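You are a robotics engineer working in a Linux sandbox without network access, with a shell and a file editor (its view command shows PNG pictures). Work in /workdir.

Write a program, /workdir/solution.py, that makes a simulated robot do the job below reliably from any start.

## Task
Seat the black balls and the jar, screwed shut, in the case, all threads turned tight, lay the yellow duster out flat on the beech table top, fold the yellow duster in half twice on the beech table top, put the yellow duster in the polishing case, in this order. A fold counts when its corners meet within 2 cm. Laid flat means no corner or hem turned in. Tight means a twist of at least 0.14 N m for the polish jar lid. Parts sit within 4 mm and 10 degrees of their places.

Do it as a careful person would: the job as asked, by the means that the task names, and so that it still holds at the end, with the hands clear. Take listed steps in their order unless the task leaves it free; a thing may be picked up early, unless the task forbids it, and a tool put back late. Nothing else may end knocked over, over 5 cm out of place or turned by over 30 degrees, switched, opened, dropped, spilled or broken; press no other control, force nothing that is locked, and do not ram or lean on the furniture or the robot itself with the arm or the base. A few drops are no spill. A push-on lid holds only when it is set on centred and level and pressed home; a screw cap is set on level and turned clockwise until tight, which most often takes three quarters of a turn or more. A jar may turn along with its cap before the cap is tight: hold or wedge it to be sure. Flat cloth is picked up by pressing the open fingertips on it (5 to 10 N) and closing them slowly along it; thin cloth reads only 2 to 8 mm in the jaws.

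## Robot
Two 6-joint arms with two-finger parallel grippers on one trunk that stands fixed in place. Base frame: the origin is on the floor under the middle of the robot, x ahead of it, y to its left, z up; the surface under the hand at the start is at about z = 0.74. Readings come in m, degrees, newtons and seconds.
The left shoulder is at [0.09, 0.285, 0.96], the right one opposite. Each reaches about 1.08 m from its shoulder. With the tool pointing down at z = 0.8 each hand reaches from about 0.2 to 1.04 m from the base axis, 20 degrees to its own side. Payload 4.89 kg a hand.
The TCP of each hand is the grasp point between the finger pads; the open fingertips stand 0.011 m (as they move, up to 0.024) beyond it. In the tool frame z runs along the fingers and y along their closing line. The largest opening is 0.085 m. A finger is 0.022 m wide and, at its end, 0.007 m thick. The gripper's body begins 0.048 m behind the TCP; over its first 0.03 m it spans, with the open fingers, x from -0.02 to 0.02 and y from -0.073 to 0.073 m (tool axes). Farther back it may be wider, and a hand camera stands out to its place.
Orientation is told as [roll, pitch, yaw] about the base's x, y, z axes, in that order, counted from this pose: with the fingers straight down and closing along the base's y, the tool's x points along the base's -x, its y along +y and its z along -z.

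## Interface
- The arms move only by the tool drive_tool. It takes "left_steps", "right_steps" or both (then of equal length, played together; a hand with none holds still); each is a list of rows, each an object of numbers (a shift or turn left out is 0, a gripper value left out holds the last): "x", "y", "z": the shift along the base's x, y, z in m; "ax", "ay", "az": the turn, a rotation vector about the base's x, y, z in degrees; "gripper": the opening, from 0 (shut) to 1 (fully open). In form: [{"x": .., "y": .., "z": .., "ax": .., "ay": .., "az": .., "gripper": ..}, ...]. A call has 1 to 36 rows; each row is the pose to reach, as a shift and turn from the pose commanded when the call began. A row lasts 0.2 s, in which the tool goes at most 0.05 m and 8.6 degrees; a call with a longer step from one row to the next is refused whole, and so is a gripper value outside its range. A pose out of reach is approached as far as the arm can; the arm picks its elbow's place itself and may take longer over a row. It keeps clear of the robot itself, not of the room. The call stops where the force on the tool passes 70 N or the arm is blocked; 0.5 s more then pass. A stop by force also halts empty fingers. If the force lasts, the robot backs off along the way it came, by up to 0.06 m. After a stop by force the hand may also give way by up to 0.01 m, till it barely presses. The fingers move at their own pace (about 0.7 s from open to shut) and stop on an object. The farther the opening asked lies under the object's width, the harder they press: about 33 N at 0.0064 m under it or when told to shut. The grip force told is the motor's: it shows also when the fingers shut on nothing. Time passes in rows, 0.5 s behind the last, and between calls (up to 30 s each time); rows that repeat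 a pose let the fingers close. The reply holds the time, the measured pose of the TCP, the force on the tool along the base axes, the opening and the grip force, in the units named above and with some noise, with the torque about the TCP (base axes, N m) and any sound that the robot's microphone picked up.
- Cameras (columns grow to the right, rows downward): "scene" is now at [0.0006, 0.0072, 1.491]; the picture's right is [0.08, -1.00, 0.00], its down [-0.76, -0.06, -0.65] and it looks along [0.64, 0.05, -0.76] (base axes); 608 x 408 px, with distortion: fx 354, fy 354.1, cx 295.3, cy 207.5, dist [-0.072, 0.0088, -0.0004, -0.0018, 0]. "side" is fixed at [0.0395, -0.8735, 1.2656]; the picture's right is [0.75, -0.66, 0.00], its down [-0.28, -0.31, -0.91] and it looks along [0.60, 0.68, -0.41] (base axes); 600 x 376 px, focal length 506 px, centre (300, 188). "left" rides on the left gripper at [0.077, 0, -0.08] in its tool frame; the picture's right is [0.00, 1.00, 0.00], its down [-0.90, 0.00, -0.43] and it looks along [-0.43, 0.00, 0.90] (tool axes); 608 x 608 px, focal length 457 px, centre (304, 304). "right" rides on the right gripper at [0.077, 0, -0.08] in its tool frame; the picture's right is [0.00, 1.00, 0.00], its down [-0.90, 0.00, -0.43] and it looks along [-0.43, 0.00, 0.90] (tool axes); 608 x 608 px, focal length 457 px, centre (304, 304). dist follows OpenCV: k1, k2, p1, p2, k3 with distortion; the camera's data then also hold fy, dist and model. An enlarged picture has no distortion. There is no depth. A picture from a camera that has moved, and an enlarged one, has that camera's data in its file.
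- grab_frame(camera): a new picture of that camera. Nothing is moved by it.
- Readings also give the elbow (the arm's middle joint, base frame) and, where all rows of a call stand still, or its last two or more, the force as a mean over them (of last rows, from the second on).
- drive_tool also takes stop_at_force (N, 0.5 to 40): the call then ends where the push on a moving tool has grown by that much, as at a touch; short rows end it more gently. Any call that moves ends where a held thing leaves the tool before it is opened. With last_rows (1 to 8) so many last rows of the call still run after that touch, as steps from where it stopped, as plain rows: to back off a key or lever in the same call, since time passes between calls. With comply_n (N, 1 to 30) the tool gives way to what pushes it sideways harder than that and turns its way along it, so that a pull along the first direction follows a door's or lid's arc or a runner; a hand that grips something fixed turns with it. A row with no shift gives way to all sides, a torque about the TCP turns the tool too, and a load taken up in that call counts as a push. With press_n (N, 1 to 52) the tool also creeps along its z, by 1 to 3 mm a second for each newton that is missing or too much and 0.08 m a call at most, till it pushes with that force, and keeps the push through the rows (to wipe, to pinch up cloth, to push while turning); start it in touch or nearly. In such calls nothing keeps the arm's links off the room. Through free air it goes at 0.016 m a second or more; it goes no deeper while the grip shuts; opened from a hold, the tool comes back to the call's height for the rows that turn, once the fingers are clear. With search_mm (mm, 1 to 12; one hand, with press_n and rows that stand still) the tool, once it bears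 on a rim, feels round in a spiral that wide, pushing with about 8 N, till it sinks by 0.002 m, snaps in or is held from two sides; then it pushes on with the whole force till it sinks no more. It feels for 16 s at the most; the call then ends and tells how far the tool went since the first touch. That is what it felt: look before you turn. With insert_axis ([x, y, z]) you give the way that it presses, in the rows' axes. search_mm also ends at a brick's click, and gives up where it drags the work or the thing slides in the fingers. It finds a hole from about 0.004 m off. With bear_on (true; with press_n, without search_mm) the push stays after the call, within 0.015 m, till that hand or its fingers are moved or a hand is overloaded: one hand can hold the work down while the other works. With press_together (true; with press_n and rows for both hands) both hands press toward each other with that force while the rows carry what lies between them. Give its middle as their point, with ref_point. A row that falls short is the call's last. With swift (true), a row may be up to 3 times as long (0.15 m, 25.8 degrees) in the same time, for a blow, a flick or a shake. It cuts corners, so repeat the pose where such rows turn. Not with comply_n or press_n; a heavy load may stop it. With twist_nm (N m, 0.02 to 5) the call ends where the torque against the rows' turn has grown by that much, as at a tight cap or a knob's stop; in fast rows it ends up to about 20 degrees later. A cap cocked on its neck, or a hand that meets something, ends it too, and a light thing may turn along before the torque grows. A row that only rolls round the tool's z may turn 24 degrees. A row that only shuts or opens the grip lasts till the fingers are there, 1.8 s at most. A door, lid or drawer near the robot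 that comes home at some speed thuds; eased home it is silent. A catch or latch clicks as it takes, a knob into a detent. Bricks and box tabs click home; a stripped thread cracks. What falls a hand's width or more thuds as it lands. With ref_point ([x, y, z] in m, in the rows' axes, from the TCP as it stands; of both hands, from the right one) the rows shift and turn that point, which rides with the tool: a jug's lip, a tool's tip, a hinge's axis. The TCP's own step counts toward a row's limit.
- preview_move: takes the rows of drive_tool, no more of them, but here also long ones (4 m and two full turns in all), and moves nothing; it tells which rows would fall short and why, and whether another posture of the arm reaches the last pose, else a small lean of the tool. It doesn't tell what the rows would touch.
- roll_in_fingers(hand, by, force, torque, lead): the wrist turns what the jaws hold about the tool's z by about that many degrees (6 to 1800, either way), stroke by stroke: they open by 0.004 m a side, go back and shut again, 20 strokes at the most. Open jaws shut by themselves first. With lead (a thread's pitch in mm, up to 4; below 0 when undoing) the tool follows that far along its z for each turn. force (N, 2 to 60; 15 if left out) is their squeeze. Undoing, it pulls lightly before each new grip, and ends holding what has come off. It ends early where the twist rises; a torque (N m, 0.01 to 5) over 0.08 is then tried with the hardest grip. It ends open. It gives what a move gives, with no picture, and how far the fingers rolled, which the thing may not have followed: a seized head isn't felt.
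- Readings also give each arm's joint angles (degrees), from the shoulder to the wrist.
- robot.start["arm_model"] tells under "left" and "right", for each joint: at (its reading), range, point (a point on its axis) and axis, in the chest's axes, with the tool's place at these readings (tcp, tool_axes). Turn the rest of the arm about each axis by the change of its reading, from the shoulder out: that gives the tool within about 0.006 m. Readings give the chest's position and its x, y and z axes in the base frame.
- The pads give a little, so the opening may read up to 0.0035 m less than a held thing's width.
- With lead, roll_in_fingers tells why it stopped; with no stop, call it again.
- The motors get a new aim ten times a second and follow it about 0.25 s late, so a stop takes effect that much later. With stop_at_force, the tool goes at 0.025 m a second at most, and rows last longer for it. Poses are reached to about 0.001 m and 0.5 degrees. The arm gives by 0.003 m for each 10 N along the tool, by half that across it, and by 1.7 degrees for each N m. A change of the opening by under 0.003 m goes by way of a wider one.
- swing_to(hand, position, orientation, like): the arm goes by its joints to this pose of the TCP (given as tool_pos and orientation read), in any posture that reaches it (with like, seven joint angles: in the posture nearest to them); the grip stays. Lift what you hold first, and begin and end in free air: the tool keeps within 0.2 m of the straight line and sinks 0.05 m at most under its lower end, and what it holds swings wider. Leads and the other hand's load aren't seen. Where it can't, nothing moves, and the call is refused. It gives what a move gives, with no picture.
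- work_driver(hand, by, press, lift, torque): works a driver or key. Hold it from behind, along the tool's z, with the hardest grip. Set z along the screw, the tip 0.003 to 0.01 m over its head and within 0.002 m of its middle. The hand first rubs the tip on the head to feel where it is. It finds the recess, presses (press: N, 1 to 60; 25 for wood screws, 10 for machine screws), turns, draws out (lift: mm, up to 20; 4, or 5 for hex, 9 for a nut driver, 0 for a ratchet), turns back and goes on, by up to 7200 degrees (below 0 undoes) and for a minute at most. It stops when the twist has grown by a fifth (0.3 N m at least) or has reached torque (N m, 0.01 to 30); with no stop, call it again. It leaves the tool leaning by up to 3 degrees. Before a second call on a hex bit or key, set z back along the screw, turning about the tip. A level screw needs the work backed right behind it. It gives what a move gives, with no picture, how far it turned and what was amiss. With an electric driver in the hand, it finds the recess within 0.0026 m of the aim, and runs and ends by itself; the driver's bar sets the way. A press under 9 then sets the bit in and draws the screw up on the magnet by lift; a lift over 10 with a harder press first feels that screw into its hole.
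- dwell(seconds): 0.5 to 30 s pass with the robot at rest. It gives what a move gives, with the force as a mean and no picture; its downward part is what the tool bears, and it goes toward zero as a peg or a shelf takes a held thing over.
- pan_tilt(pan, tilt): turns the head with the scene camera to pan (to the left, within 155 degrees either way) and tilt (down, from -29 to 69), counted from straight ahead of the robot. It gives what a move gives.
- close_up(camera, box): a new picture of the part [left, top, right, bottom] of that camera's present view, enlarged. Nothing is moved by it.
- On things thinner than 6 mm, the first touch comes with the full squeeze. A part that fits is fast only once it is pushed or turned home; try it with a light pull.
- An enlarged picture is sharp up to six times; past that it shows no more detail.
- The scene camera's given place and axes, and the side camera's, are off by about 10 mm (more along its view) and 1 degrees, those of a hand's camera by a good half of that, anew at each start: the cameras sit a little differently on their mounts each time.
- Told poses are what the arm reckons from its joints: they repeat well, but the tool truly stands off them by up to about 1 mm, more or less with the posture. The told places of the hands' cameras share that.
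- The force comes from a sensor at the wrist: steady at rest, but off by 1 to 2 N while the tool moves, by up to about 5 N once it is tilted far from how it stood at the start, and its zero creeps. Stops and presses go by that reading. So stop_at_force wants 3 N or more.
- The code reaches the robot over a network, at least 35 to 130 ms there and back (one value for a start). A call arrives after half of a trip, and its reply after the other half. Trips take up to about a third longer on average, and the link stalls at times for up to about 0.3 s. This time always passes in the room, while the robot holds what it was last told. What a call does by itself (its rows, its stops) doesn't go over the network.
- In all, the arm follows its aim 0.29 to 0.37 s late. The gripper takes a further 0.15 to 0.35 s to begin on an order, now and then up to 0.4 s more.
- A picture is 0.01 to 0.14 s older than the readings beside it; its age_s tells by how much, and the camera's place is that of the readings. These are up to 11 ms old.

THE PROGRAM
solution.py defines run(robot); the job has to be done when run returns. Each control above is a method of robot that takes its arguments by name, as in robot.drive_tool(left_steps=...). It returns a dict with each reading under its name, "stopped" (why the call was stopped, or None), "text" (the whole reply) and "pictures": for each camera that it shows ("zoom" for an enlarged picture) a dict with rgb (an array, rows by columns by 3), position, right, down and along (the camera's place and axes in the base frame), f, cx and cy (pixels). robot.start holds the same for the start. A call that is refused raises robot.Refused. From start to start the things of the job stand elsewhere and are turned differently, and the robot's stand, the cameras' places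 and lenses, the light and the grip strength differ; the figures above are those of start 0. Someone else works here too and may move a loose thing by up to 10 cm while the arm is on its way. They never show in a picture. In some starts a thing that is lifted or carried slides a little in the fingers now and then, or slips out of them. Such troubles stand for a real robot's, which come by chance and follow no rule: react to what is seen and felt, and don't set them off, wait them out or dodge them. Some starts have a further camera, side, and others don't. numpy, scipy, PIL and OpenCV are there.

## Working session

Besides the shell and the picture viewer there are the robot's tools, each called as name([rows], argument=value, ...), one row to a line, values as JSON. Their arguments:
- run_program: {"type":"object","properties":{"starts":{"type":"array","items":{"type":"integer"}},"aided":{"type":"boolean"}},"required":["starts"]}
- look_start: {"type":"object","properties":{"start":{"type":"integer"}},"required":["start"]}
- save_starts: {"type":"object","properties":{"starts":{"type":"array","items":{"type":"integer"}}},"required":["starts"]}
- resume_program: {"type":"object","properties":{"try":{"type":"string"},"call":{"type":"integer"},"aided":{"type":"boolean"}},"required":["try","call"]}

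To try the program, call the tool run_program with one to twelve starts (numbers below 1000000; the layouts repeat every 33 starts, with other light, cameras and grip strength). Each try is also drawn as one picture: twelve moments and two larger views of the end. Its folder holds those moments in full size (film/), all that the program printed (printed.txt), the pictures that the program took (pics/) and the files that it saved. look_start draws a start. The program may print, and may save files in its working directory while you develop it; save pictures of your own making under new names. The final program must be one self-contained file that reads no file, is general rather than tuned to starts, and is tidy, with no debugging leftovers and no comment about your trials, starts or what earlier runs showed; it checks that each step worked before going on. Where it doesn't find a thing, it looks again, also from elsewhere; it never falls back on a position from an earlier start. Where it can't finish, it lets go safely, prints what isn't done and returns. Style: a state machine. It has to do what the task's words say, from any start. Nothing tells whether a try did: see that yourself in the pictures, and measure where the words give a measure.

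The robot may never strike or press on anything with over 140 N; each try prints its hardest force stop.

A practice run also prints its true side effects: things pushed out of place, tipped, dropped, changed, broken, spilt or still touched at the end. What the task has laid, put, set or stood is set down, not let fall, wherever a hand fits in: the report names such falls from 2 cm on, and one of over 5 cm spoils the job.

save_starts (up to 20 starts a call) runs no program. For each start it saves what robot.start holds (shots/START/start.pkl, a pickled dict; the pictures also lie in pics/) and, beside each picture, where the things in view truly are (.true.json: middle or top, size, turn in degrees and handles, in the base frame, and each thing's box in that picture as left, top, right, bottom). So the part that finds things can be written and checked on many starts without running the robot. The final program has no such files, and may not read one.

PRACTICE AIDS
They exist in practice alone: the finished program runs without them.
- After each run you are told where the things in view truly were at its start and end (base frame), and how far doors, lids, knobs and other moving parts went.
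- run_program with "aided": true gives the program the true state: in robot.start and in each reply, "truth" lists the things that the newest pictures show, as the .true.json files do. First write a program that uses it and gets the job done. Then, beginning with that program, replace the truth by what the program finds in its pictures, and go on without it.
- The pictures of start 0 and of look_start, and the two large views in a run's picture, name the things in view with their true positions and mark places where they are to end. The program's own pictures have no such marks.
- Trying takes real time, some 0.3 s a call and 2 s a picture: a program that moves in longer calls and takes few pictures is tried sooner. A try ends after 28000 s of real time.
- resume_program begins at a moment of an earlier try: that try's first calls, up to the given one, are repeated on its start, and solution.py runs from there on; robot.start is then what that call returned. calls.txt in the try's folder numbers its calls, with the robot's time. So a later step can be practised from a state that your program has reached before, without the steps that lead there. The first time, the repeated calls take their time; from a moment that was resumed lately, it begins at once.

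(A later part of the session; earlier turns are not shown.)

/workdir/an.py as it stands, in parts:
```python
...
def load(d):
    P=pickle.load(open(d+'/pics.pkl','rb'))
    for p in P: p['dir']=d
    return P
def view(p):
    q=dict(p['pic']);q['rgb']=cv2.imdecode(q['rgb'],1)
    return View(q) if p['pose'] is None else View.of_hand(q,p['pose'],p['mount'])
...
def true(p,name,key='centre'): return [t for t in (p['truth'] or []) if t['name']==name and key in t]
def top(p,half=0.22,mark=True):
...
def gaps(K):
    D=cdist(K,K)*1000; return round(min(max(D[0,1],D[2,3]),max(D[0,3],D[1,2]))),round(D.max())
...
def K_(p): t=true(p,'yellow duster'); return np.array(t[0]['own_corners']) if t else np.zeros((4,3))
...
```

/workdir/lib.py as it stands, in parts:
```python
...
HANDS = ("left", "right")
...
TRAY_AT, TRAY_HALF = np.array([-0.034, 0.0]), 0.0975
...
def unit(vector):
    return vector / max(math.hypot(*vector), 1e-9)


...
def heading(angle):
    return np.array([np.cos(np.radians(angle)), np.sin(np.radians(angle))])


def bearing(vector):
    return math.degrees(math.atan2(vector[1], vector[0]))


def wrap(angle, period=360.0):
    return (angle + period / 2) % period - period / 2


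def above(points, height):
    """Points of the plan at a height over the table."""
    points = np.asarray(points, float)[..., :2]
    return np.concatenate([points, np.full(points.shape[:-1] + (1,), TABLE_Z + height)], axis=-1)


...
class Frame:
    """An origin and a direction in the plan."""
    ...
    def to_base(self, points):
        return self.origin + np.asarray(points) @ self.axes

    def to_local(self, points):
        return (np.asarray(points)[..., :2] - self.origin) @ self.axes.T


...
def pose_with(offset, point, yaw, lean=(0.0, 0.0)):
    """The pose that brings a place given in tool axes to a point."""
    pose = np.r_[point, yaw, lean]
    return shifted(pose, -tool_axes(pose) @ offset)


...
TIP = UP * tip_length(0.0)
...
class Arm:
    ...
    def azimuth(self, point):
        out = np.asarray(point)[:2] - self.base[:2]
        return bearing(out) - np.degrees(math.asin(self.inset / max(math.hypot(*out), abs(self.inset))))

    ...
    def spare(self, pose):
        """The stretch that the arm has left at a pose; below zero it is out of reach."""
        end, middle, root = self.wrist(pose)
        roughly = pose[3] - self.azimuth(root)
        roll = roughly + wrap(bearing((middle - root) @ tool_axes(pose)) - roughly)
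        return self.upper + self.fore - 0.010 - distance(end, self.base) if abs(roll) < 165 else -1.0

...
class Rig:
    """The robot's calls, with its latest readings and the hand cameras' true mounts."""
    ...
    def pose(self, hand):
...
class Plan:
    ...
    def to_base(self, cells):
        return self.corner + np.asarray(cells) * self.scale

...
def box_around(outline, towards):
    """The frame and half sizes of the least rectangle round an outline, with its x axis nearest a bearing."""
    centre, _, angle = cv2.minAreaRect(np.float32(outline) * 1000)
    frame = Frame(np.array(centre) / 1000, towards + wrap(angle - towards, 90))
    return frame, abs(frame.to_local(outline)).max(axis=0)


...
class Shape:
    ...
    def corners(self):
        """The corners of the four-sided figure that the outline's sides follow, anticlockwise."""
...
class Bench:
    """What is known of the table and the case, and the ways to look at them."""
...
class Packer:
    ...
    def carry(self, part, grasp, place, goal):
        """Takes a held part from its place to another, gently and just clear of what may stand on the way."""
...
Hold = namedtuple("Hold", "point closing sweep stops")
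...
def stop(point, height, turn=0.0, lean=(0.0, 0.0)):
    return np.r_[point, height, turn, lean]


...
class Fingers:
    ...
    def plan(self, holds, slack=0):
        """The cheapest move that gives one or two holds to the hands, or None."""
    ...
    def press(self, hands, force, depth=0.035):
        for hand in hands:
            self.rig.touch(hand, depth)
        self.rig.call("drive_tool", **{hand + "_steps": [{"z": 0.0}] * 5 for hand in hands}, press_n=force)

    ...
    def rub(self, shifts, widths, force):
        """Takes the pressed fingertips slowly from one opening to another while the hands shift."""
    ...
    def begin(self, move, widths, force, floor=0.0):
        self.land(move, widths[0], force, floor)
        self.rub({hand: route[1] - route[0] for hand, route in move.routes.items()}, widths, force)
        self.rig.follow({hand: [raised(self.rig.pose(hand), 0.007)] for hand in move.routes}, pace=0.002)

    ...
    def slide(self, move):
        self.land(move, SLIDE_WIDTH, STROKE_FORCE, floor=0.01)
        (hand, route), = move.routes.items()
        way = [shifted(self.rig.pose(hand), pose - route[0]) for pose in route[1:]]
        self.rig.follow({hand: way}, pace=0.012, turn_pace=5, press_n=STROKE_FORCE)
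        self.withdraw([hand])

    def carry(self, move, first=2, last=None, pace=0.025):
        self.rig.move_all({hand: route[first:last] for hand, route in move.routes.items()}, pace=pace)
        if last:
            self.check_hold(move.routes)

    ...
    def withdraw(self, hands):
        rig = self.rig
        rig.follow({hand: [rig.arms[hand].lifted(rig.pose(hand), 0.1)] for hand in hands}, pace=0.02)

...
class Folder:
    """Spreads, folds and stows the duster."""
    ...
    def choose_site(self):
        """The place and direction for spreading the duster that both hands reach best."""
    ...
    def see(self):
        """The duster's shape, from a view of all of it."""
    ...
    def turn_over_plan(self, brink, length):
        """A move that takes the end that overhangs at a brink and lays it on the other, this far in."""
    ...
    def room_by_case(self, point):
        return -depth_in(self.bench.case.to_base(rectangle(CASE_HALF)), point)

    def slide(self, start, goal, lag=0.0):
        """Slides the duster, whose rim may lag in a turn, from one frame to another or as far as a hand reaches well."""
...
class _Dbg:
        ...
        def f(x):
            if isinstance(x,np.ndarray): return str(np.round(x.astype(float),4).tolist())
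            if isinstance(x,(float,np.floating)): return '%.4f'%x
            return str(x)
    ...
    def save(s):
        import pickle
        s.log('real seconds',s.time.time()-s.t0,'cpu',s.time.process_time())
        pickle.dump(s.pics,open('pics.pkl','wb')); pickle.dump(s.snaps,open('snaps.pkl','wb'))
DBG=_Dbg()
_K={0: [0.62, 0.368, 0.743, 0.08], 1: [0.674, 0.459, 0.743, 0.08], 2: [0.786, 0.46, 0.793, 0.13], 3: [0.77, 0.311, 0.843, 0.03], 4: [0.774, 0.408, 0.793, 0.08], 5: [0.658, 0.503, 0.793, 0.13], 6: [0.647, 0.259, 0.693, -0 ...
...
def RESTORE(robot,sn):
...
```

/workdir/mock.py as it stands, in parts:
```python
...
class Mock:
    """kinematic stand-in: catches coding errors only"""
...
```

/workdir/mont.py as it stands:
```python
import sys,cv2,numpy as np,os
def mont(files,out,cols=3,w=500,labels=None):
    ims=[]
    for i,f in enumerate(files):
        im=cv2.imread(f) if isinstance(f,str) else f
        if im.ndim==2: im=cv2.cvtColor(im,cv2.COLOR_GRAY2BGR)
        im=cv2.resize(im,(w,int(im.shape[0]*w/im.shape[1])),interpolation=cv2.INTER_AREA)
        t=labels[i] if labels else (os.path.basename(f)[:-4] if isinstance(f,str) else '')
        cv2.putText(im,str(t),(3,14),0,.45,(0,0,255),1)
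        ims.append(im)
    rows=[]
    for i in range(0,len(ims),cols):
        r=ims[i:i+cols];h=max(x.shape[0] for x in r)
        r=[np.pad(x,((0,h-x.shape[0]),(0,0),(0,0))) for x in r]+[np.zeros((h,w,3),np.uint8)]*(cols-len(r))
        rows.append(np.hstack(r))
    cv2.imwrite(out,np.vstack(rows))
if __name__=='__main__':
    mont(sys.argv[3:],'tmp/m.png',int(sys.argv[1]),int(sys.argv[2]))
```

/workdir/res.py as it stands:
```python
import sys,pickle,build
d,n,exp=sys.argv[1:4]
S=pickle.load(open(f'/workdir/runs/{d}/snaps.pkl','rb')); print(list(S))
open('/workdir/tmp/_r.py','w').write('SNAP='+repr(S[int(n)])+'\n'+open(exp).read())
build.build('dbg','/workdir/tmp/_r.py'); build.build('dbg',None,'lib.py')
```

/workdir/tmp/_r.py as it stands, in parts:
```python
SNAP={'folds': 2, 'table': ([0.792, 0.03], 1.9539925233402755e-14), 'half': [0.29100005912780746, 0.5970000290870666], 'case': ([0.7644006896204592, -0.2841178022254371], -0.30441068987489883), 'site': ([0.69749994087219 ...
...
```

View /workdir/tmp/m2.png

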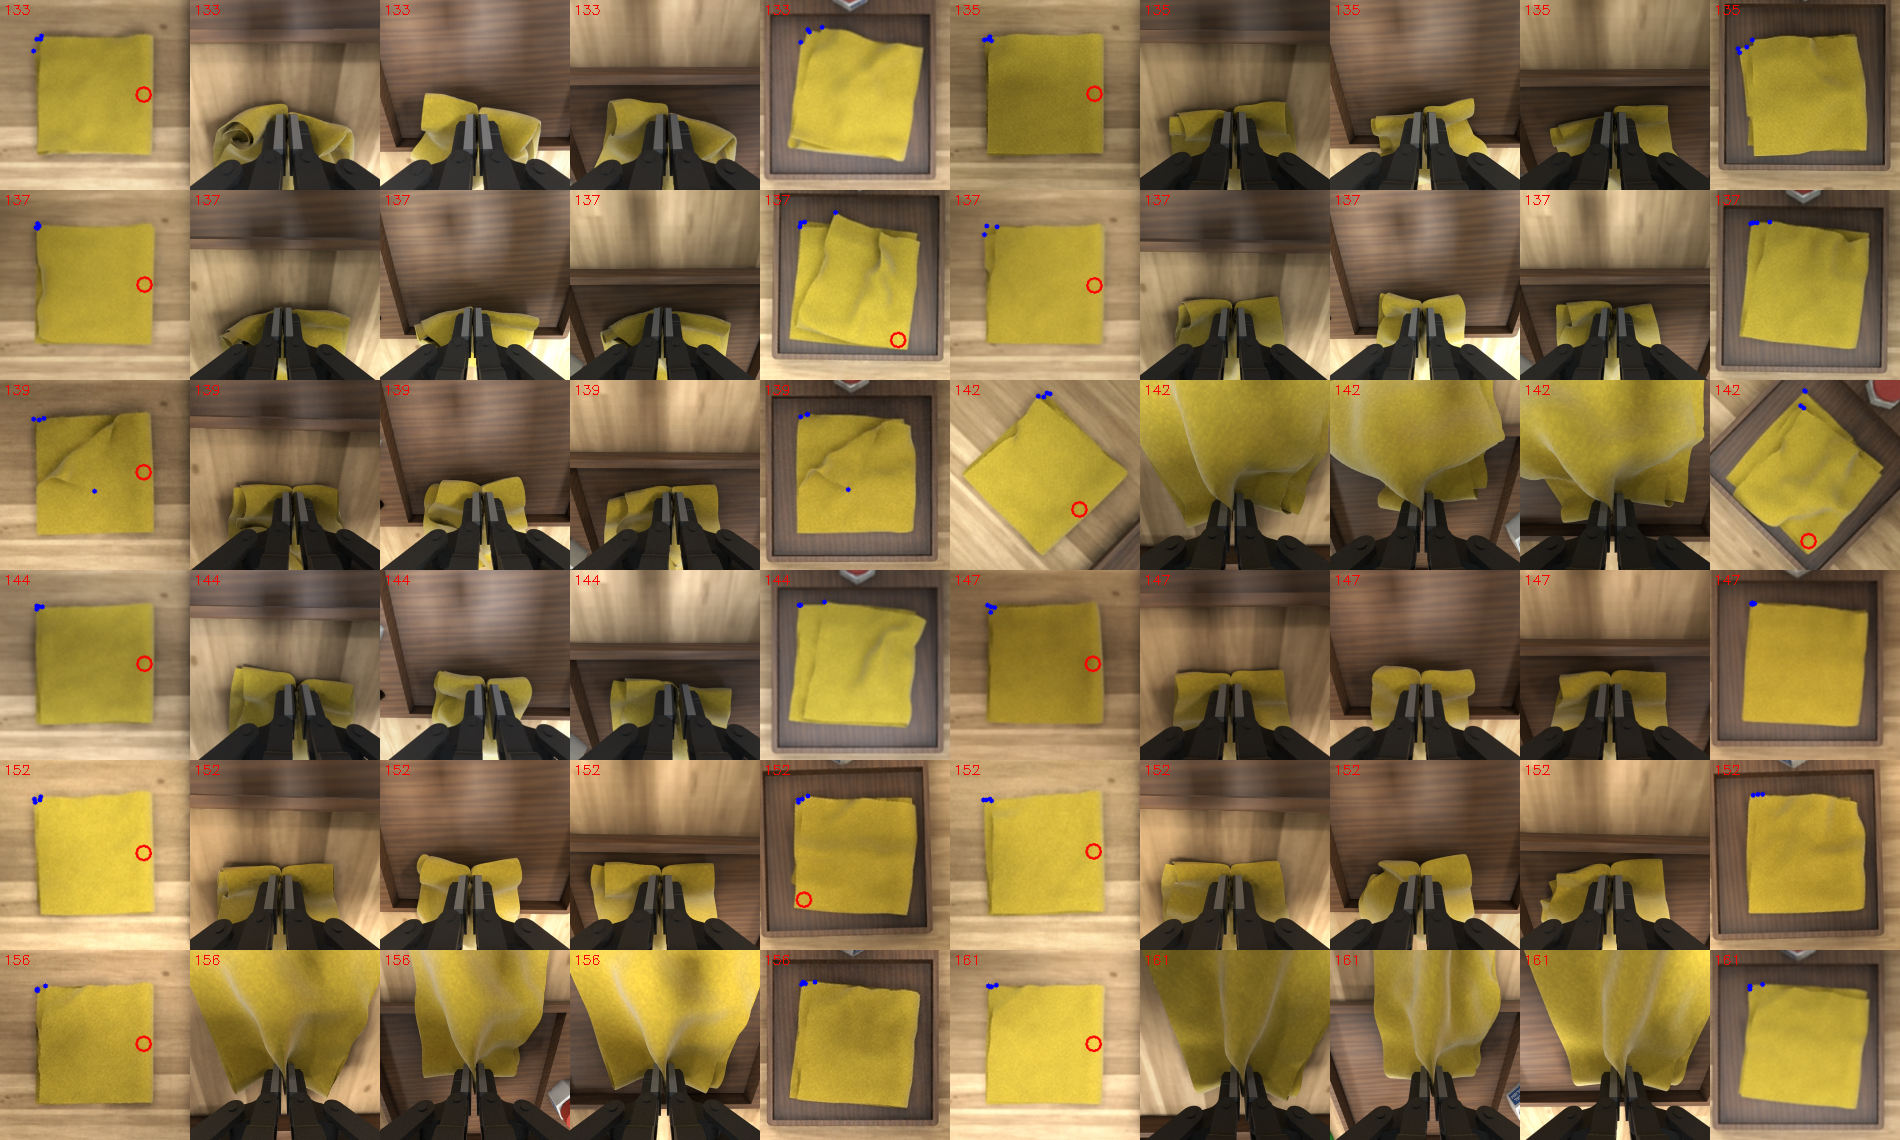

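```bash
cd /workdir && cat tmp/d.py; python3 -c "
import pickle
S=pickle.load(open('runs/036_start78/snaps.pkl','rb')); print(list(S))
"; grep -n "NOTE\|TRUE" runs/036_start78/log.txt | cut -c1-220; head -3 runs/036_start78/calls.txt; tail -3 runs/036_start78/calls.txt; nproc
```

```text
from an import *
from mock import Mock
import time,lib
class FP:
    def __init__(s,C):
        s.scale=.001; s.corner=C.mean(0)-.25; st=np.arange(500); s.points=s.corner+np.stack(np.meshgrid(st,st),-1)*.001; s.light=s.red=s.seen=np.zeros((500,500))
    to_cells=Plan.to_cells; inside=Plan.inside
for s in (0,31,10,17,23,13,20,6,3):
    k=lib._K[s]; ang=-45*(s==10); tb=Frame(k[2:],ang); cs=tb.to_base([-.03,-.315])
    rig=Rig(Mock(s));b=Bench(rig);f=Folder(b);b.table=tb;b.half=np.array([.287,.595]);b.case=Frame(cs,ang);rig.facing=ang
    f.site=f.choose_site();f.place=f.site.origin;C=f.site.to_base(rectangle(.146));o=[s,tb.to_local(f.site.origin).round(2),f.site.angle-ang]; f.held=[]
    seat=np.r_[b.case.to_base(POCKET_AT),.055]; arm=rig.arms['right']; o.append('lid %s'%Packer(b).least_pitch(arm,LID,(np.r_[cs,0],0),(seat,arm.azimuth(seat)+9)))
    T=[Tip(c,unit(f.place-c),1) for c in C]
    for nm,i,j in(('L',0,1),('R',2,3),('F',3,0),('N',1,2)):
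        t=time.time(); m=f.hang_plan([T[i],T[j]]); o.append(nm+(':%.1f'%m.cost+str([(round(wrap(r[-1][3]+90-f.site.angle,180)),round(np.linalg.norm(r[-1][4:]))) for r in m.routes.values()]).replace(' ','') if m else '-')+'(%.0fs)'%(time.time()-t))
    def do(g,C):
        DBG.seen={}; f.place=C.mean(0)
        try: g(Shape(resampled(C,.001),FP(C)))
        except Setback as e: o.append(str(e))
        o.append('%s:%.1f'%(DBG.seen.get('op'),DBG.seen.get('cost') or 0)); return DBG.seen.get('op')
    do(f.spread,C); do(f.spread,C-f.site.axes[0]*.02); f.hangs=99; do(f.spread,Frame(k[:2],20).to_base(rectangle(.06)))
    do(f.fold_once,C); br=f.choose_brink(); m=f.turn_over_plan(br,.265); o+=[tb.to_local(br.origin).round(2),list(m.routes),round(m.cost,3)]
    while do(f.fold_twice,Frame(f.place,f.spines[0]).to_base(rectangle(np.array([.073,.146]))))=='slide' and len(o)<24: pass
    while do(f.stow,Frame(f.place,f.spines[1]).to_base(rectangle(.073)))=='slide' and len(o)<26: pass
    print(*o)
[3, 22, 38, 53, 66, 76, 102]
4:#3 t374.5 TRUE seen [[0.837, -0.05, 0.753], [0.832, 0.24, 0.752], [0.55, 0.236, 0.748], [0.551, -0.052, 0.741]] open 0.9800 top 0.7590 {}
5:#3 t374.5 NOTE folds 0 cover 0.9938
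6:#3 t374.5 NOTE op pair picks [[0.842, -0.0507], [0.8373, 0.2408]] cost 0.1645 ends [[0.7988, -0.0121, 0.7678, 70.0, 0.0, 0.0], [0.8048, 0.2289, 0.7678, -70.0, 0.0, -0.0]]
26:#22 t420.8 TRUE seen [[0.822, -0.039, 0.744], [0.824, 0.256, 0.747], [0.529, 0.259, 0.741], [0.528, -0.032, 0.741]] open 1.0000 top 0.7490 {}
27:#22 t420.8 NOTE folds 0 cover 1.0049
28:#22 t420.8 NOTE op fold1 picks [[0.6771, 0.2416], [0.6771, -0.0157]] cost 0.5516
45:#38 t461.4 TRUE seen [[0.6, -0.042, 0.741], [0.598, 0.256, 0.741], [0.6, 0.257, 0.744], [0.6, -0.035, 0.742]] open 0.5000 top 0.7510 {}
46:#38 t461.4 NOTE folds 1 cover 0.5098
47:#38 t461.4 NOTE op slide cost 0.0000
63:#53 t489.3 TRUE seen [[0.617, 0.358, 0.741], [0.622, 0.646, 0.722], [0.622, 0.651, 0.726], [0.618, 0.365, 0.742]] open 0.5100 top 0.7490 {}
64:#53 t489.3 NOTE folds 1 cover 0.4914
65:#53 t489.3 NOTE op fold2 picks [[0.6899, 0.3598], [0.6921, 0.6477]]
70:#57 t498.6 TRUE pinched [[0.617, 0.358, 0.741], [0.625, 0.652, 0.73], [0.624, 0.656, 0.736], [0.618, 0.365, 0.742]] open 0.5200 top 0.7520 {}
74:#60 t508.3 TRUE laid [[0.617, 0.358, 0.741], [0.623, 0.365, 0.753], [0.625, 0.358, 0.751], [0.617, 0.365, 0.742]] open 0.2700 top 0.7650 {}
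81:#66 t516.1 TRUE seen [[0.617, 0.358, 0.741], [0.621, 0.366, 0.756], [0.624, 0.358, 0.751], [0.617, 0.365, 0.742]] open 0.2700 top 0.7560 {}
82:#66 t516.1 NOTE folds 2 cover 0.2548
83:#66 t516.1 NOTE op slide cost 0.0000
94:#76 t542.0 TRUE seen [[0.806, 0.065, 0.741], [0.802, 0.058, 0.755], [0.799, 0.066, 0.75], [0.806, 0.059, 0.742]] open 0.2500 top 0.7550 {}
95:#76 t542.0 NOTE folds 2 cover 0.2563
96:#76 t542.0 NOTE op stow picks [[0.7307, -0.0816]]
109:#88 t571.5 TRUE pinched [[0.809, 0.075, 0.741], [0.804, 0.066, 0.755], [0.804, 0.076, 0.75], [0.809, 0.07, 0.742]] open 0.2500 top 0.7640 {}
124:#102 t593.4 TRUE seen [[0.789, -0.194, 0.746], [0.795, -0.219, 0.758], [0.785, -0.193, 0.755], [0.789, -0.196, 0.747]] open 0.2600 top 0.7640 {}
125:#102 t593.4 NOTE folds 2 cover 0.2630
1 1.8 s drive_tool
2 2.8 s dwell
3 2.9 s grab_frame
283 592.3 s drive_tool
284 593.4 s dwell
285 593.5 s grab_frame
2
```

```bash
cd /workdir && cat > tmp/f1.py <<'E'
from an import *
from mock import Mock
import time,lib
for s in range(33):
    k=lib._K[s]; ang=-45*(s==10); tb=Frame(k[2:],ang)
    T=json.load(open(sorted(glob.glob(f'shots/{s}/pics/*scene*.true.json'))[0])); T=T if isinstance(T,list) else T.get('things',T)
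    c=[t for t in T if 'case' in t['name']][0]
    if s==0: print(c)
    cs=np.array((c.get('centre') or c['top'])[:2]); ca=c.get('turn',c.get('yaw',0))
    rig=Rig(Mock(s));b=Bench(rig);f=Folder(b);b.table=tb;b.half=np.array([.287,.595]);b.case=Frame(cs,ang);rig.facing=ang
    f.site=f.choose_site()
    o=[s,cs.round(2),tb.to_local(cs).round(2),ca]
    tray=b.case.to_base(TRAY_AT)
    for hand,arm in rig.arms.items():
        o.append(hand[0]+':')
        for w in (0,90,180,270):
            way=heading(ang+w); yaw=arm.azimuth(tray)+wrap(ang+w+90-arm.azimuth(tray),180)
            L=[L for L in range(0,61,10) if arm.spare(pose_with(TIP,above(tray+.06*way,.015),yaw,-L*way))>0]
            H=[L for L in range(-60,71,10) if arm.spare(pose_with(TIP,above(tray-.085*way,.15),yaw,-L*way))>0]
            o.append(f"{w}:{(min(L),max(L)) if L else '-'}{(min(H),max(H)) if H else '-'}".replace(' ','') if L and H else '')
    br={}
    for turn, along in itertools.product((90, 180, 270), np.arange(-0.5, 0.5, 0.04)):
        depth, width = b.half[::-1] if turn % 180 else b.half
        side = Frame(tb.origin, ang + turn); brink = Frame(side.to_base([depth, along]), side.angle)
        if abs(along) < width - 0.1 and f.room_by_case(brink.to_base([-0.06, 0])) > 0.11:
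            for h in HANDS:
                A=rig.arms; rig.arms={h:A[h]}; m=f.turn_over_plan(brink,.2); rig.arms=A
                if m: br.setdefault((h[0],turn),[]).append(round(along,2))
    print(*o,{k:(float(min(v)),float(max(v))) for k,v in br.items()})
E
python3 - < tmp/f1.py
```

```text
{'name': 'polishing case', 'top': [0.679, -0.235, 0.745], 'size': [0.194, 0.194], 'yaw': -90.0}
0 [ 0.68 -0.24] [-0.06 -0.32] -90.0 l:  90:(0,60)(20,70) 180:(0,60)(20,70)  r: 0:(0,50)(-60,70) 90:(0,60)(-60,70) 180:(0,60)(-40,70) 270:(0,60)(-60,70) {('l', 90): (-0.06, 0.18), ('l', 180): (-0.46, -0.22), ('r', 270): (-0.18, 0.14)}
1 [ 0.68 -0.24] [-0.06 -0.32] -90.0 l:  90:(0,60)(20,70) 180:(0,60)(20,70)  r: 0:(0,50)(-60,70) 90:(0,60)(-60,70) 180:(0,60)(-40,70) 270:(0,60)(-60,70) {('l', 90): (-0.06, 0.18), ('l', 180): (-0.46, -0.22), ('r', 270): (-0.18, 0.14)}
2 [ 0.73 -0.18] [-0.06 -0.32] -90.0 l:  90:(0,60)(20,70) 180:(0,60)(20,70)  r: 0:(0,30)(-60,70) 90:(0,60)(-60,70) 180:(0,60)(-20,70) 270:(0,60)(-60,70) {('l', 90): (0.02, 0.18), ('l', 180): (-0.46, -0.14), ('r', 270): (-0.18, 0.1)}
3 [ 0.78 -0.28] [-0.06 -0.31] -90.0 l:  90:(10,60)(60,70)   r: 0:(0,30)(-60,60) 90:(0,60)(-60,70) 180:(0,60)(-20,70) 270:(0,60)(-60,70) {('l', 90): (0.02, 0.18), ('l', 180): (-0.46, -0.18), ('r', 270): (-0.18, 0.02)}
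4 [ 0.73 -0.24] [-0.06 -0.32] -90.0 l:  90:(0,60)(30,70) 180:(0,60)(30,70)  r: 0:(0,40)(-60,70) 90:(0,60)(-60,70) 180:(0,60)(-30,70) 270:(0,60)(-60,70) {('l', 90): (-0.02, 0.18), ('l', 180): (-0.46, -0.18), ('r', 270): (-0.18, 0.1)}
5 [ 0.73 -0.18] [-0.06 -0.32] -90.0 l:  90:(0,60)(20,70) 180:(0,60)(20,70)  r: 0:(0,30)(-60,70) 90:(0,60)(-60,70) 180:(0,60)(-20,70) 270:(0,60)(-60,70) {('l', 90): (0.02, 0.18), ('l', 180): (-0.46, -0.14), ('r', 270): (-0.18, 0.1)}
6 [ 0.63 -0.34] [-0.06 -0.32] -90.0 l:  90:(0,60)(30,70) 180:(0,60)(30,70)  r: 0:(0,60)(-60,70) 90:(0,60)(-60,70) 180:(0,60)(-50,70) 270:(0,60)(-60,70) {('l', 90): (-0.18, 0.18), ('l', 180): (-0.42, -0.38), ('r', 270): (-0.18, 0.14)}
7 [ 0.68 -0.28] [-0.06 -0.31] -90.0 l:  90:(0,60)(30,70) 180:(0,60)(30,70)  r: 0:(0,50)(-60,70) 90:(0,60)(-60,70) 180:(0,60)(-40,70) 270:(0,60)(-60,70) {('l', 90): (-0.1, 0.18), ('l', 180): (-0.46, -0.26), ('r', 270): (-0.18, 0.1)}
8 [ 0.78 -0.28] [-0.06 -0.31] -90.0 l:  90:(10,60)(60,70)   r: 0:(0,30)(-60,60) 90:(0,60)(-60,70) 180:(0,60)(-20,70) 270:(0,60)(-60,70) {('l', 90): (0.02, 0.18), ('l', 180): (-0.46, -0.18), ('r', 270): (-0.18, 0.02)}
9 [ 0.68 -0.24] [-0.06 -0.32] -90.0 l:  90:(0,60)(20,70) 180:(0,60)(20,70)  r: 0:(0,50)(-60,70) 90:(0,60)(-60,70) 180:(0,60)(-40,70) 270:(0,60)(-60,70) {('l', 90): (-0.06, 0.18), ('l', 180): (-0.46, -0.22), ('r', 270): (-0.18, 0.14)}
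10 [ 0.42 -0.68] [-0.06 -0.32] -135.0 l:     r: 0:(0,60)(-60,70) 90:(0,60)(-60,70) 180:(0,60)(-60,70) 270:(0,60)(-60,70) {('r', 180): (-0.3, -0.1), ('r', 270): (-0.18, 0.18)}
11 [ 0.68 -0.28] [-0.06 -0.31] -90.0 l:  90:(0,60)(30,70) 180:(0,60)(30,70)  r: 0:(0,50)(-60,70) 90:(0,60)(-60,70) 180:(0,60)(-40,70) 270:(0,60)(-60,70) {('l', 90): (-0.1, 0.18), ('l', 180): (-0.46, -0.26), ('r', 270): (-0.18, 0.1)}
12 [ 0.73 -0.28] [-0.06 -0.31] -90.0 l:  90:(0,60)(40,70) 180:(0,60)(40,70)  r: 0:(0,40)(-60,70) 90:(0,60)(-60,70) 180:(0,60)(-30,70) 270:(0,60)(-60,70) {('l', 90): (-0.02, 0.18), ('l', 180): (-0.46, -0.22), ('r', 270): (-0.18, 0.06)}
13 [ 0.83 -0.44] [-0.06 -0.32] -90.0 l:     r: 0:(0,20)(-60,50) 90:(0,60)(-60,70) 180:(0,60)(-10,70) 270:(0,60)(-60,70) {('l', 90): (-0.02, 0.18), ('l', 180): (-0.46, -0.38), ('r', 270): (-0.18, -0.14)}
14 [ 0.78 -0.24] [-0.06 -0.32] -90.0 l:  90:(0,60)(40,70) 180:(0,60)(40,70)  r: 0:(0,30)(-60,60) 90:(0,60)(-60,70) 180:(0,60)(-20,70) 270:(0,60)(-60,70) {('l', 90): (0.06, 0.18), ('l', 180): (-0.46, -0.1), ('r', 270): (-0.18, 0.06)}
15 [ 0.73 -0.34] [-0.06 -0.32] -90.0 l:  90:(10,60)(60,70)   r: 0:(0,40)(-60,70) 90:(0,60)(-60,70) 180:(0,60)(-30,70) 270:(0,60)(-60,70) {('l', 90): (-0.06, 0.18), ('l', 180): (-0.46, -0.3), ('r', 270): (-0.18, 0.02)}
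16 [ 0.68 -0.38] [-0.06 -0.32] -90.0 l:  90:(10,60)(60,60)   r: 0:(0,50)(-60,70) 90:(0,60)(-60,70) 180:(0,60)(-40,70) 270:(0,60)(-60,70) {('l', 90): (-0.14, 0.18), ('l', 180): (-0.46, -0.38), ('r', 270): (-0.18, 0.06)}
17 [ 0.58 -0.28] [-0.06 -0.31] -90.0 l: 0:(0,0)(-60,30) 90:(0,60)(10,70) 180:(0,60)(10,70) 270:(0,0)(-60,20) r: 0:(0,60)(-60,70) 90:(0,60)(-60,70) 180:(0,60)(-60,70) 270:(0,60)(-60,70) {('l', 90): (-0.18, 0.18), ('l', 180): (-0.46, -0.34), ('r', 270): (-0.18, 0.18)}
18 [ 0.78 -0.28] [-0.06 -0.31] -90.0 l:  90:(10,60)(60,70)   r: 0:(0,30)(-60,60) 90:(0,60)(-60,70) 180:(0,60)(-20,70) 270:(0,60)(-60,70) {('l', 90): (0.02, 0.18), ('l', 180): (-0.46, -0.18), ('r', 270): (-0.18, 0.02)}
19 [ 0.68 -0.28] [-0.06 -0.31] -90.0 l:  90:(0,60)(30,70) 180:(0,60)(30,70)  r: 0:(0,50)(-60,70) 90:(0,60)(-60,70) 180:(0,60)(-40,70) 270:(0,60)(-60,70) {('l', 90): (-0.1, 0.18), ('l', 180): (-0.46, -0.26), ('r', 270): (-0.18, 0.1)}
20 [ 0.83 -0.18] [-0.06 -0.32] -90.0 l:  90:(10,60)(40,70) 180:(0,60)(40,70)  r: 0:(0,10)(-60,40) 90:(0,50)(-60,70) 180:(0,60)(0,70) 270:(0,60)(-40,70) {('l', 90): (0.14, 0.18), ('l', 180): (-0.46, -0.14), ('r', 270): (-0.18, 0.02)}
21 [ 0.63 -0.24] [-0.06 -0.32] -90.0 l: 0:(0,0)(-60,30) 90:(0,60)(10,70) 180:(0,60)(10,70) 270:(0,0)(-60,30) r: 0:(0,60)(-60,70) 90:(0,60)(-60,70) 180:(0,60)(-50,70) 270:(0,60)(-60,70) {('l', 90): (-0.1, 0.18), ('l', 180): (-0.46, -0.3), ('r', 270): (-0.18, 0.18)}
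22 [ 0.73 -0.24] [-0.06 -0.32] -90.0 l:  90:(0,60)(30,70) 180:(0,60)(30,70)  r: 0:(0,40)(-60,70) 90:(0,60)(-60,70) 180:(0,60)(-30,70) 270:(0,60)(-60,70) {('l', 90): (-0.02, 0.18), ('l', 180): (-0.46, -0.18), ('r', 270): (-0.18, 0.1)}
23 [ 0.68 -0.14] [-0.06 -0.32] -90.0 l: 0:(0,10)(-60,40) 90:(0,60)(0,70) 180:(0,60)(0,70) 270:(0,10)(-60,40) r: 0:(0,40)(-60,70) 90:(0,60)(-60,70) 180:(0,60)(-30,70) 270:(0,60)(-60,70) {('l', 90): (0.02, 0.18), ('l', 180): (-0.46, -0.14), ('r', 270): (-0.18, 0.14)}
24 [ 0.83 -0.44] [-0.06 -0.32] -90.0 l:     r: 0:(0,20)(-60,50) 90:(0,60)(-60,70) 180:(0,60)(-10,70) 270:(0,60)(-60,70) {('l', 90): (-0.02, 0.18), ('l', 180): (-0.46, -0.38), ('r', 270): (-0.18, -0.14)}
25 [ 0.83 -0.34] [-0.06 -0.32] -90.0 l:     r: 0:(0,20)(-60,50) 90:(0,60)(-60,70) 180:(0,60)(-10,70) 270:(0,60)(-60,70) {('l', 90): (0.02, 0.18), ('l', 180): (-0.46, -0.3), ('r', 270): (-0.18, -0.06)}
26 [ 0.73 -0.18] [-0.06 -0.32] -90.0 l:  90:(0,60)(20,70) 180:(0,60)(20,70)  r: 0:(0,30)(-60,70) 90:(0,60)(-60,70) 180:(0,60)(-20,70) 270:(0,60)(-60,70) {('l', 90): (0.02, 0.18), ('l', 180): (-0.46, -0.14), ('r', 270): (-0.18, 0.1)}
27 [ 0.68 -0.18] [-0.06 -0.32] -90.0 l: 0:(0,0)(-60,30) 90:(0,60)(10,70) 180:(0,60)(10,70) 270:(0,0)(-60,30) r: 0:(0,40)(-60,70) 90:(0,60)(-60,70) 180:(0,60)(-30,70) 270:(0,60)(-60,70) {('l', 90): (-0.02, 0.18), ('l', 180): (-0.46, -0.18), ('r', 270): (-0.18, 0.18)}
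28 [ 0.78 -0.28] [-0.06 -0.31] -90.0 l:  90:(10,60)(60,70)   r: 0:(0,30)(-60,60) 90:(0,60)(-60,70) 180:(0,60)(-20,70) 270:(0,60)(-60,70) {('l', 90): (0.02, 0.18), ('l', 180): (-0.46, -0.18), ('r', 270): (-0.18, 0.02)}
29 [ 0.68 -0.18] [-0.06 -0.32] -90.0 l: 0:(0,0)(-60,30) 90:(0,60)(10,70) 180:(0,60)(10,70) 270:(0,0)(-60,30) r: 0:(0,50)(-60,70) 90:(0,60)(-60,70) 180:(0,60)(-30,70) 270:(0,60)(-60,70) {('l', 90): (-0.02, 0.18), ('l', 180): (-0.46, -0.18), ('r', 270): (-0.18, 0.18)}
30 [ 0.68 -0.18] [-0.06 -0.32] -90.0 l: 0:(0,0)(-60,30) 90:(0,60)(10,70) 180:(0,60)(10,70) 270:(0,0)(-60,30) r: 0:(0,50)(-60,70) 90:(0,60)(-60,70) 180:(0,60)(-30,70) 270:(0,60)(-60,70) {('l', 90): (-0.02, 0.18), ('l', 180): (-0.46, -0.18), ('r', 270): (-0.18, 0.18)}
31 [ 0.88 -0.18] [-0.06 -0.32] -90.0 l:     r: 0:(0,0)(-60,30) 90:(0,30)(-60,70) 180:(0,60)(10,70) 270:(0,60)(-20,70) {('l', 90): (0.18, 0.18), ('r', 270): (-0.18, -0.02)}
32 [ 0.68 -0.38] [-0.06 -0.32] -90.0 l:  90:(10,60)(60,60)   r: 0:(0,50)(-60,70) 90:(0,60)(-60,70) 180:(0,60)(-40,70) 270:(0,60)(-60,70) {('l', 90): (-0.14, 0.18), ('l', 180): (-0.46, -0.38), ('r', 270): (-0.18, 0.06)}
```

```bash
cd /workdir && cat > tmp/f2.py <<'E'
from an import *
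import lib
for s in range(33):
    k=lib._K[s]; ang=-45*(s==10); tb=Frame(k[2:],ang); D={}
    for f in sorted(glob.glob(f'shots/{s}/pics/*.true.json')):
        T=json.load(open(f)); T=T if isinstance(T,list) else T.get('things',T)
        for t in T:
            c=t.get('centre') or t.get('top')
            if c and c[2]>.7 and (abs(tb.to_local(c))<(.3,.61)).all() and not any(w in t['name'] for w in('duster','ball','jar','case','table')): D[t['name']]=(tb.to_local(c).round(2).tolist(),np.round(t.get('size'),2).tolist() if s<3 else '')
    print(s,*[f'{k} {v[0]}{v[1]}' for k,v in D.items()])
mont([cv2.imread(glob.glob(f'shots/{s}/pics/*scene.png')[0]) for s in (0,13,31,10,17,23)],'tmp/m.png',3,600,list('abcdef'))
E
python3 - < tmp/f2.py
```

```text
Traceback (most recent call last):
  File "<stdin>", line 9, in <module>
TypeError: unsupported operand type(s) for *: 'NoneType' and 'float'
```

View /workdir/tmp/m.png

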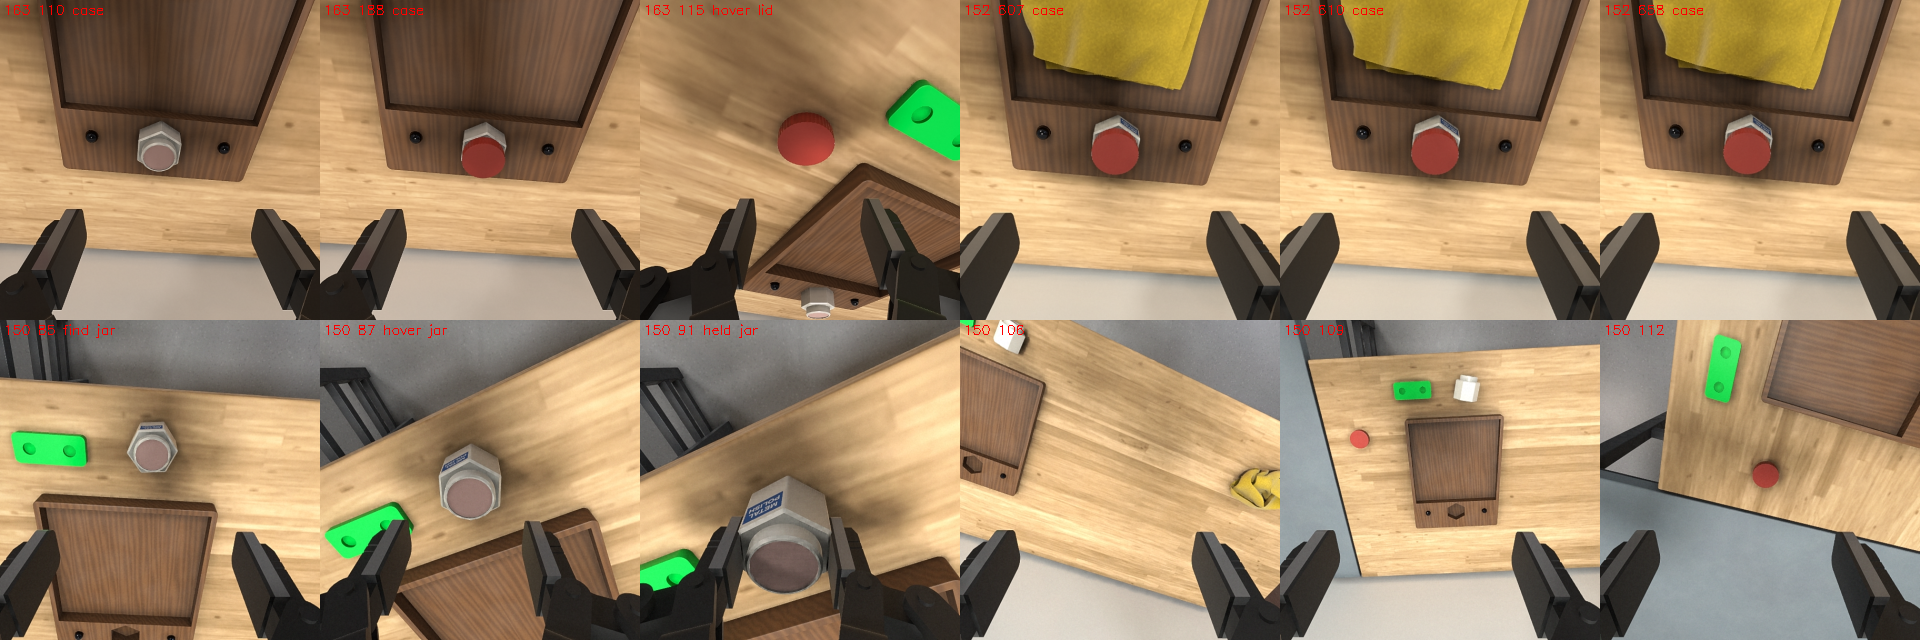

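```bash
cd /workdir && cat > exp/e26.py <<'E'
def trial(rig,b,f,kind,depth,W,force=7):
    F=f.fingers; sh=f.see(); C=sh.corners()
    diag=unit(heading(f.spines[0])+heading(f.spines[1])); apex=max(C,key=diag.dot); diag=unit(apex-sh.centre)
    box,half=box_around(sh.outline,f.spines[1]); side=box.axes[1]*np.sign(box.axes[1]@diag)
    if kind=='diag': way=diag; point=apex-depth*diag; closing=bearing(diag)+90; sweep=0
    else: way=box.axes[0]; point=apex-depth*way-.012*side; closing=bearing(-side); sweep=W
    stops=[stop(point+a*way,h) for a,h in((.01,.043),(.1,.043),(.13,.02),(.15,.01),(.151,.01))]
    move=F.plan([Hold(point,closing,sweep,stops)]); (h,R),=move.routes.items()
    DBG.note(op='stow',picks=[point],kind=(kind,depth,W))
    F.begin(move,(W,0),force,.01); DBG.widths([h]); DBG.pic(h,'laid')
    F.carry(move,last=7,pace=.015); DBG.zoom(rig.pose(h)[:2]-.05*way,half=.14)
    F.carry(move,first=7,last=11,pace=.015); DBG.zoom(rig.pose(h)[:2]-.05*way,half=.14); DBG.pic(h,'laid')
    F.carry(move,first=11,last=-4,pace=.015)
    F.press([h],5); F.rub({h:R[0]-R[1]},(.004,W+.004),5); F.withdraw([h])
    f.place=sh.centre+.15*way; s2=f.see(); f.slide(box_around(s2.outline,box.angle)[0],box)
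def run(robot):
    rig,b,f=RESTORE(robot,SNAP); f.spines=[180,-90]
    try:
        sh=f.see(); f.slide(Frame(sh.centre,0),Frame(sh.centre+(0,.15),0))
        for v in VARIANTS: trial(rig,b,f,*v)
    finally: DBG.save()
VARIANTS=[('diag',.04,.05),('diag',.032,.04),('diag',.05,.07)]
E
python3 res.py 036_start78 76 exp/e26.py
cat > tmp/c7.py <<'E'
from an import *
ims=[];lab=[]
d=sorted(glob.glob('runs/*'))[-1]
P=[p for p in load(d) if p['tag'] in('duster','laid','zoom')]
for q in P:
    K=K_(q); print(q['n'],q['tag'],q.get('kind',''),q.get('widths',''),gaps(K),str(np.round((K-[*np.median(K[:,:2],0),.74])*1000).astype(int).tolist()).replace(', ',','))
    ims.append(top(q,.12) if q['tag']=='duster' else np.ascontiguousarray(view(q).rgb[...,::-1])); lab.append(str(q['n']))
mont(ims[int(os.environ.get('F',0)):],'tmp/m2.png',int(os.environ.get('C',6)),int(os.environ.get('W',300)),lab[int(os.environ.get('F',0)):])
E
```

```text
[3, 22, 38, 53, 66, 76, 102]
```

resume_program(try="036_start78", call=259, aided=true)

```text
start 78: the program ran to its end; ended at 731 s after 98 calls; force stops 0; side effects: none; picture: runs/045_start78/film.png
truly, at the start (base frame, m): polish jar middle [0.708, -0.464, 0.763], turned -115.0 degrees; black ball middle [0.599, -0.207, 0.746], turned -95.0 degrees; black ball middle [0.578, -0.326, 0.751], turned -79.0 degrees; polish jar lid middle [0.672, -0.104, 0.746], turned -151.0 degrees; yellow duster middle [0.776, 0.351, 0.762], its own corners [[0.786, 0.357, 0.74], [0.767, 0.25, 0.742], [0.723, 0.362, 0.765], [0.825, 0.466, 0.741]], 23% lying open; beech table top top [0.793, 0.03, 0.74], turned 90.0 degrees; polishing case top [0.729, -0.285, 0.745], turned -90.0 degrees; ball rest middle [0.571, -0.306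, 0.744], turned 23.0 degrees; polishing case middle [0.763, -0.285, 0.75], turned -90.0 degrees
truly, at the end (base frame, m): polish jar middle [0.856, -0.285, 0.767], turned -92.0 degrees; black ball middle [0.599, -0.207, 0.746], turned -95.0 degrees; black ball middle [0.578, -0.326, 0.751], turned -79.0 degrees; polish jar lid middle [0.856, -0.285, 0.788], turned 105.0 degrees; yellow duster middle [0.731, 0.135, 0.743], its own corners [[0.808, 0.209, 0.741], [0.786, 0.203, 0.753], [0.785, 0.213, 0.748], [0.807, 0.207, 0.742]], 27% lying open; beech table top top [0.793, 0.03, 0.74], turned 90.0 degrees; polishing case top [0.73, -0.285, 0.745], turned -90.0 degrees; ball rest middle [0.571, -0.306, 0.744], turned 23.0 degrees; polishing case middle [0.764, -0.285, 0.75], turned -90.0 degrees
truly, parts that move: light switch rocker turns from -7 (shut) to 7 (open) degrees: 7 at the start, 7 to 7 on the way, 7 at the end
```

```bash
cd /workdir; F=1 python3 - < tmp/c7.py
```

```text
3 duster   (10, 16) [[2,3,1],[-2,-4,15],[-5,4,10],[2,-3,2]]
12 duster ('diag', 0.04, 0.05) [[0.002], [0.002], [0.002], [0.002]] (9, 16) [[2,3,1],[-2,-4,15],[-6,3,10],[1,-3,2]]
19 laid   (10, 18) [[6,2,1],[-7,-3,12],[-5,5,7],[5,-4,2]]
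22 zoom   (12, 22) [[7,3,1],[-12,-3,11],[-6,7,7],[6,-3,2]]
24 zoom   (12, 25) [[9,3,1],[-13,-4,11],[-7,6,7],[8,-3,2]]
25 laid   (12, 25) [[9,3,1],[-13,-4,11],[-7,6,7],[8,-3,2]]
33 duster   (10, 26) [[10,3,1],[-11,-5,14],[-9,4,9],[9,-3,2]]
42 duster ('diag', 0.032, 0.04) [[0.0025], [0.0025], [0.0025], [0.0025]] (10, 27) [[9,4,1],[-12,-6,14],[-10,2,9],[9,-2,2]]
49 laid   (14, 31) [[12,3,1],[-14,-10,12],[-12,3,7],[12,-3,2]]
51 zoom   (14, 31) [[13,3,1],[-13,-10,12],[-11,4,7],[12,-3,2]]
53 zoom   (14, 31) [[13,2,1],[-13,-10,12],[-12,3,7],[12,-2,2]]
54 laid   (14, 31) [[13,2,1],[-13,-10,12],[-12,3,7],[12,-2,2]]
62 duster   (12, 28) [[11,2,1],[-10,-8,16],[-11,2,9],[10,-2,2]]
71 duster ('diag', 0.05, 0.07) [[0.0087], [0.0084], [0.0084], [0.0087]] (11, 27) [[11,2,1],[-11,-5,15],[-11,4,9],[10,-2,2]]
78 laid   (10, 28) [[13,1,1],[-12,-6,11],[-11,4,8],[11,-2,2]]
80 zoom   (14, 30) [[13,2,1],[-15,-7,6],[-11,7,6],[11,-2,2]]
82 zoom   (13, 28) [[13,2,1],[-13,-8,8],[-11,6,6],[11,-2,2]]
83 laid   (13, 28) [[13,2,1],[-13,-8,8],[-11,6,6],[11,-2,2]]
91 duster   (12, 26) [[12,1,1],[-10,-7,13],[-12,4,8],[10,-1,2]]
```

View /workdir/tmp/m2.png

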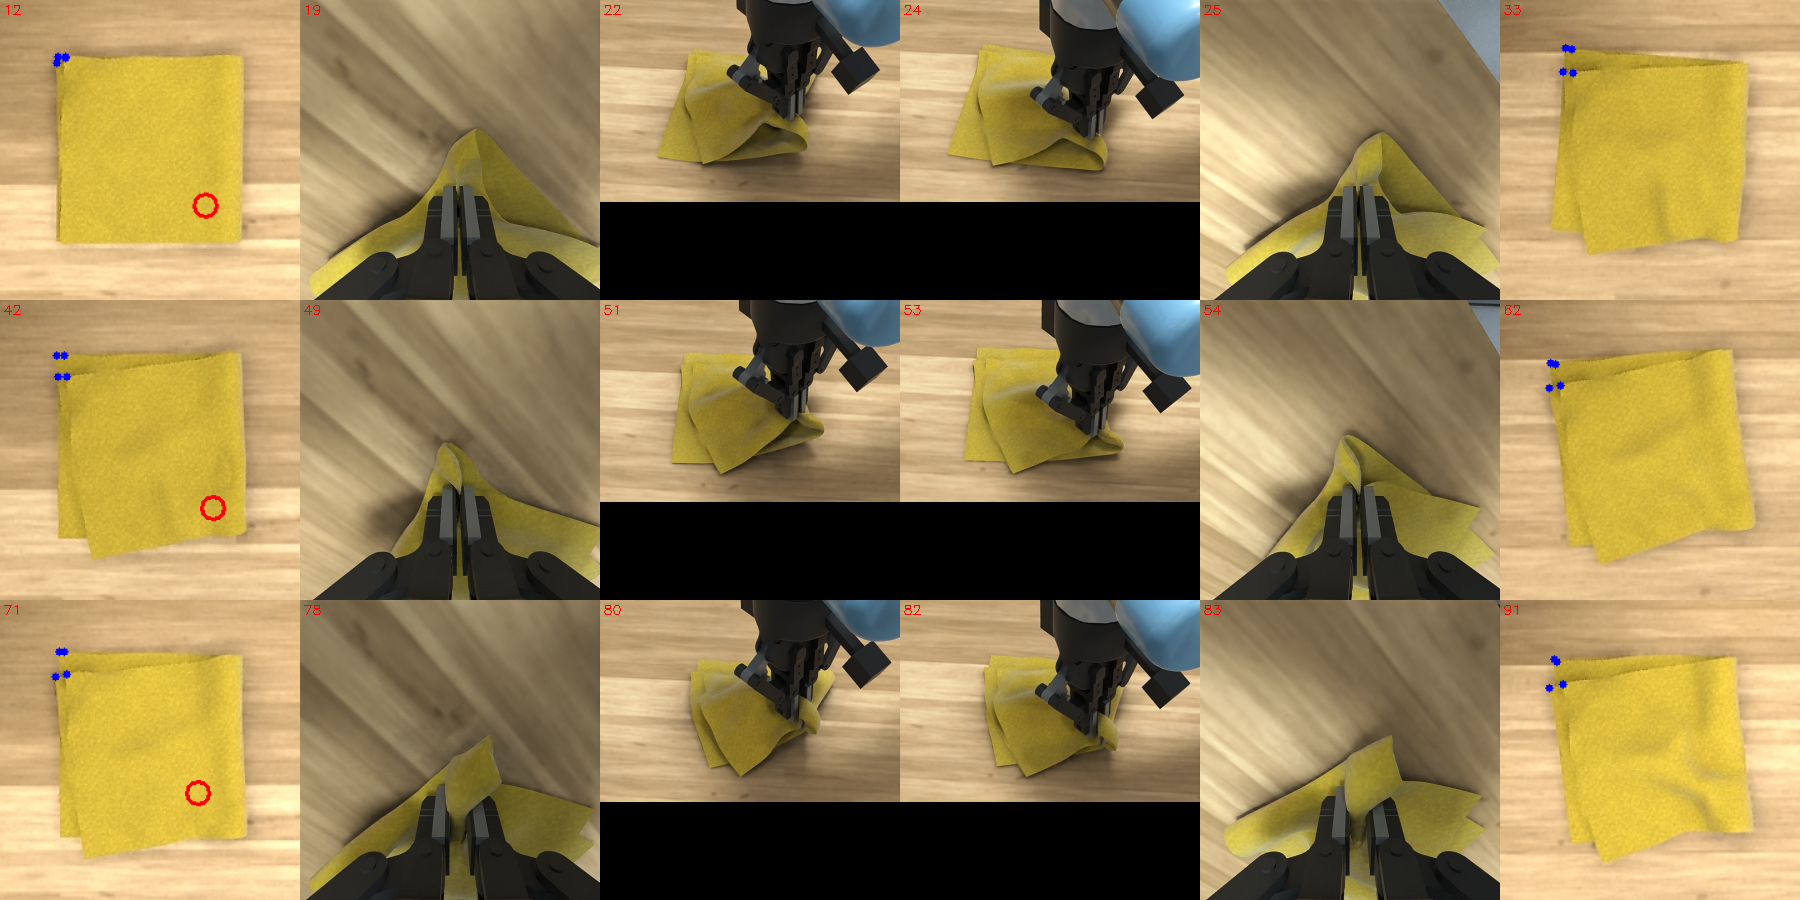

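```bash
cd /workdir && sed -i 's/^VARIANTS=.*/VARIANTS=[("diag",.055,.08,7),("diag",.05,.07,10),("diag",.055,.08,10),("diag",.05,.07,7)]/' exp/e26.py && python3 res.py 036_start78 76 exp/e26.py
```

```text
[3, 22, 38, 53, 66, 76, 102]
```

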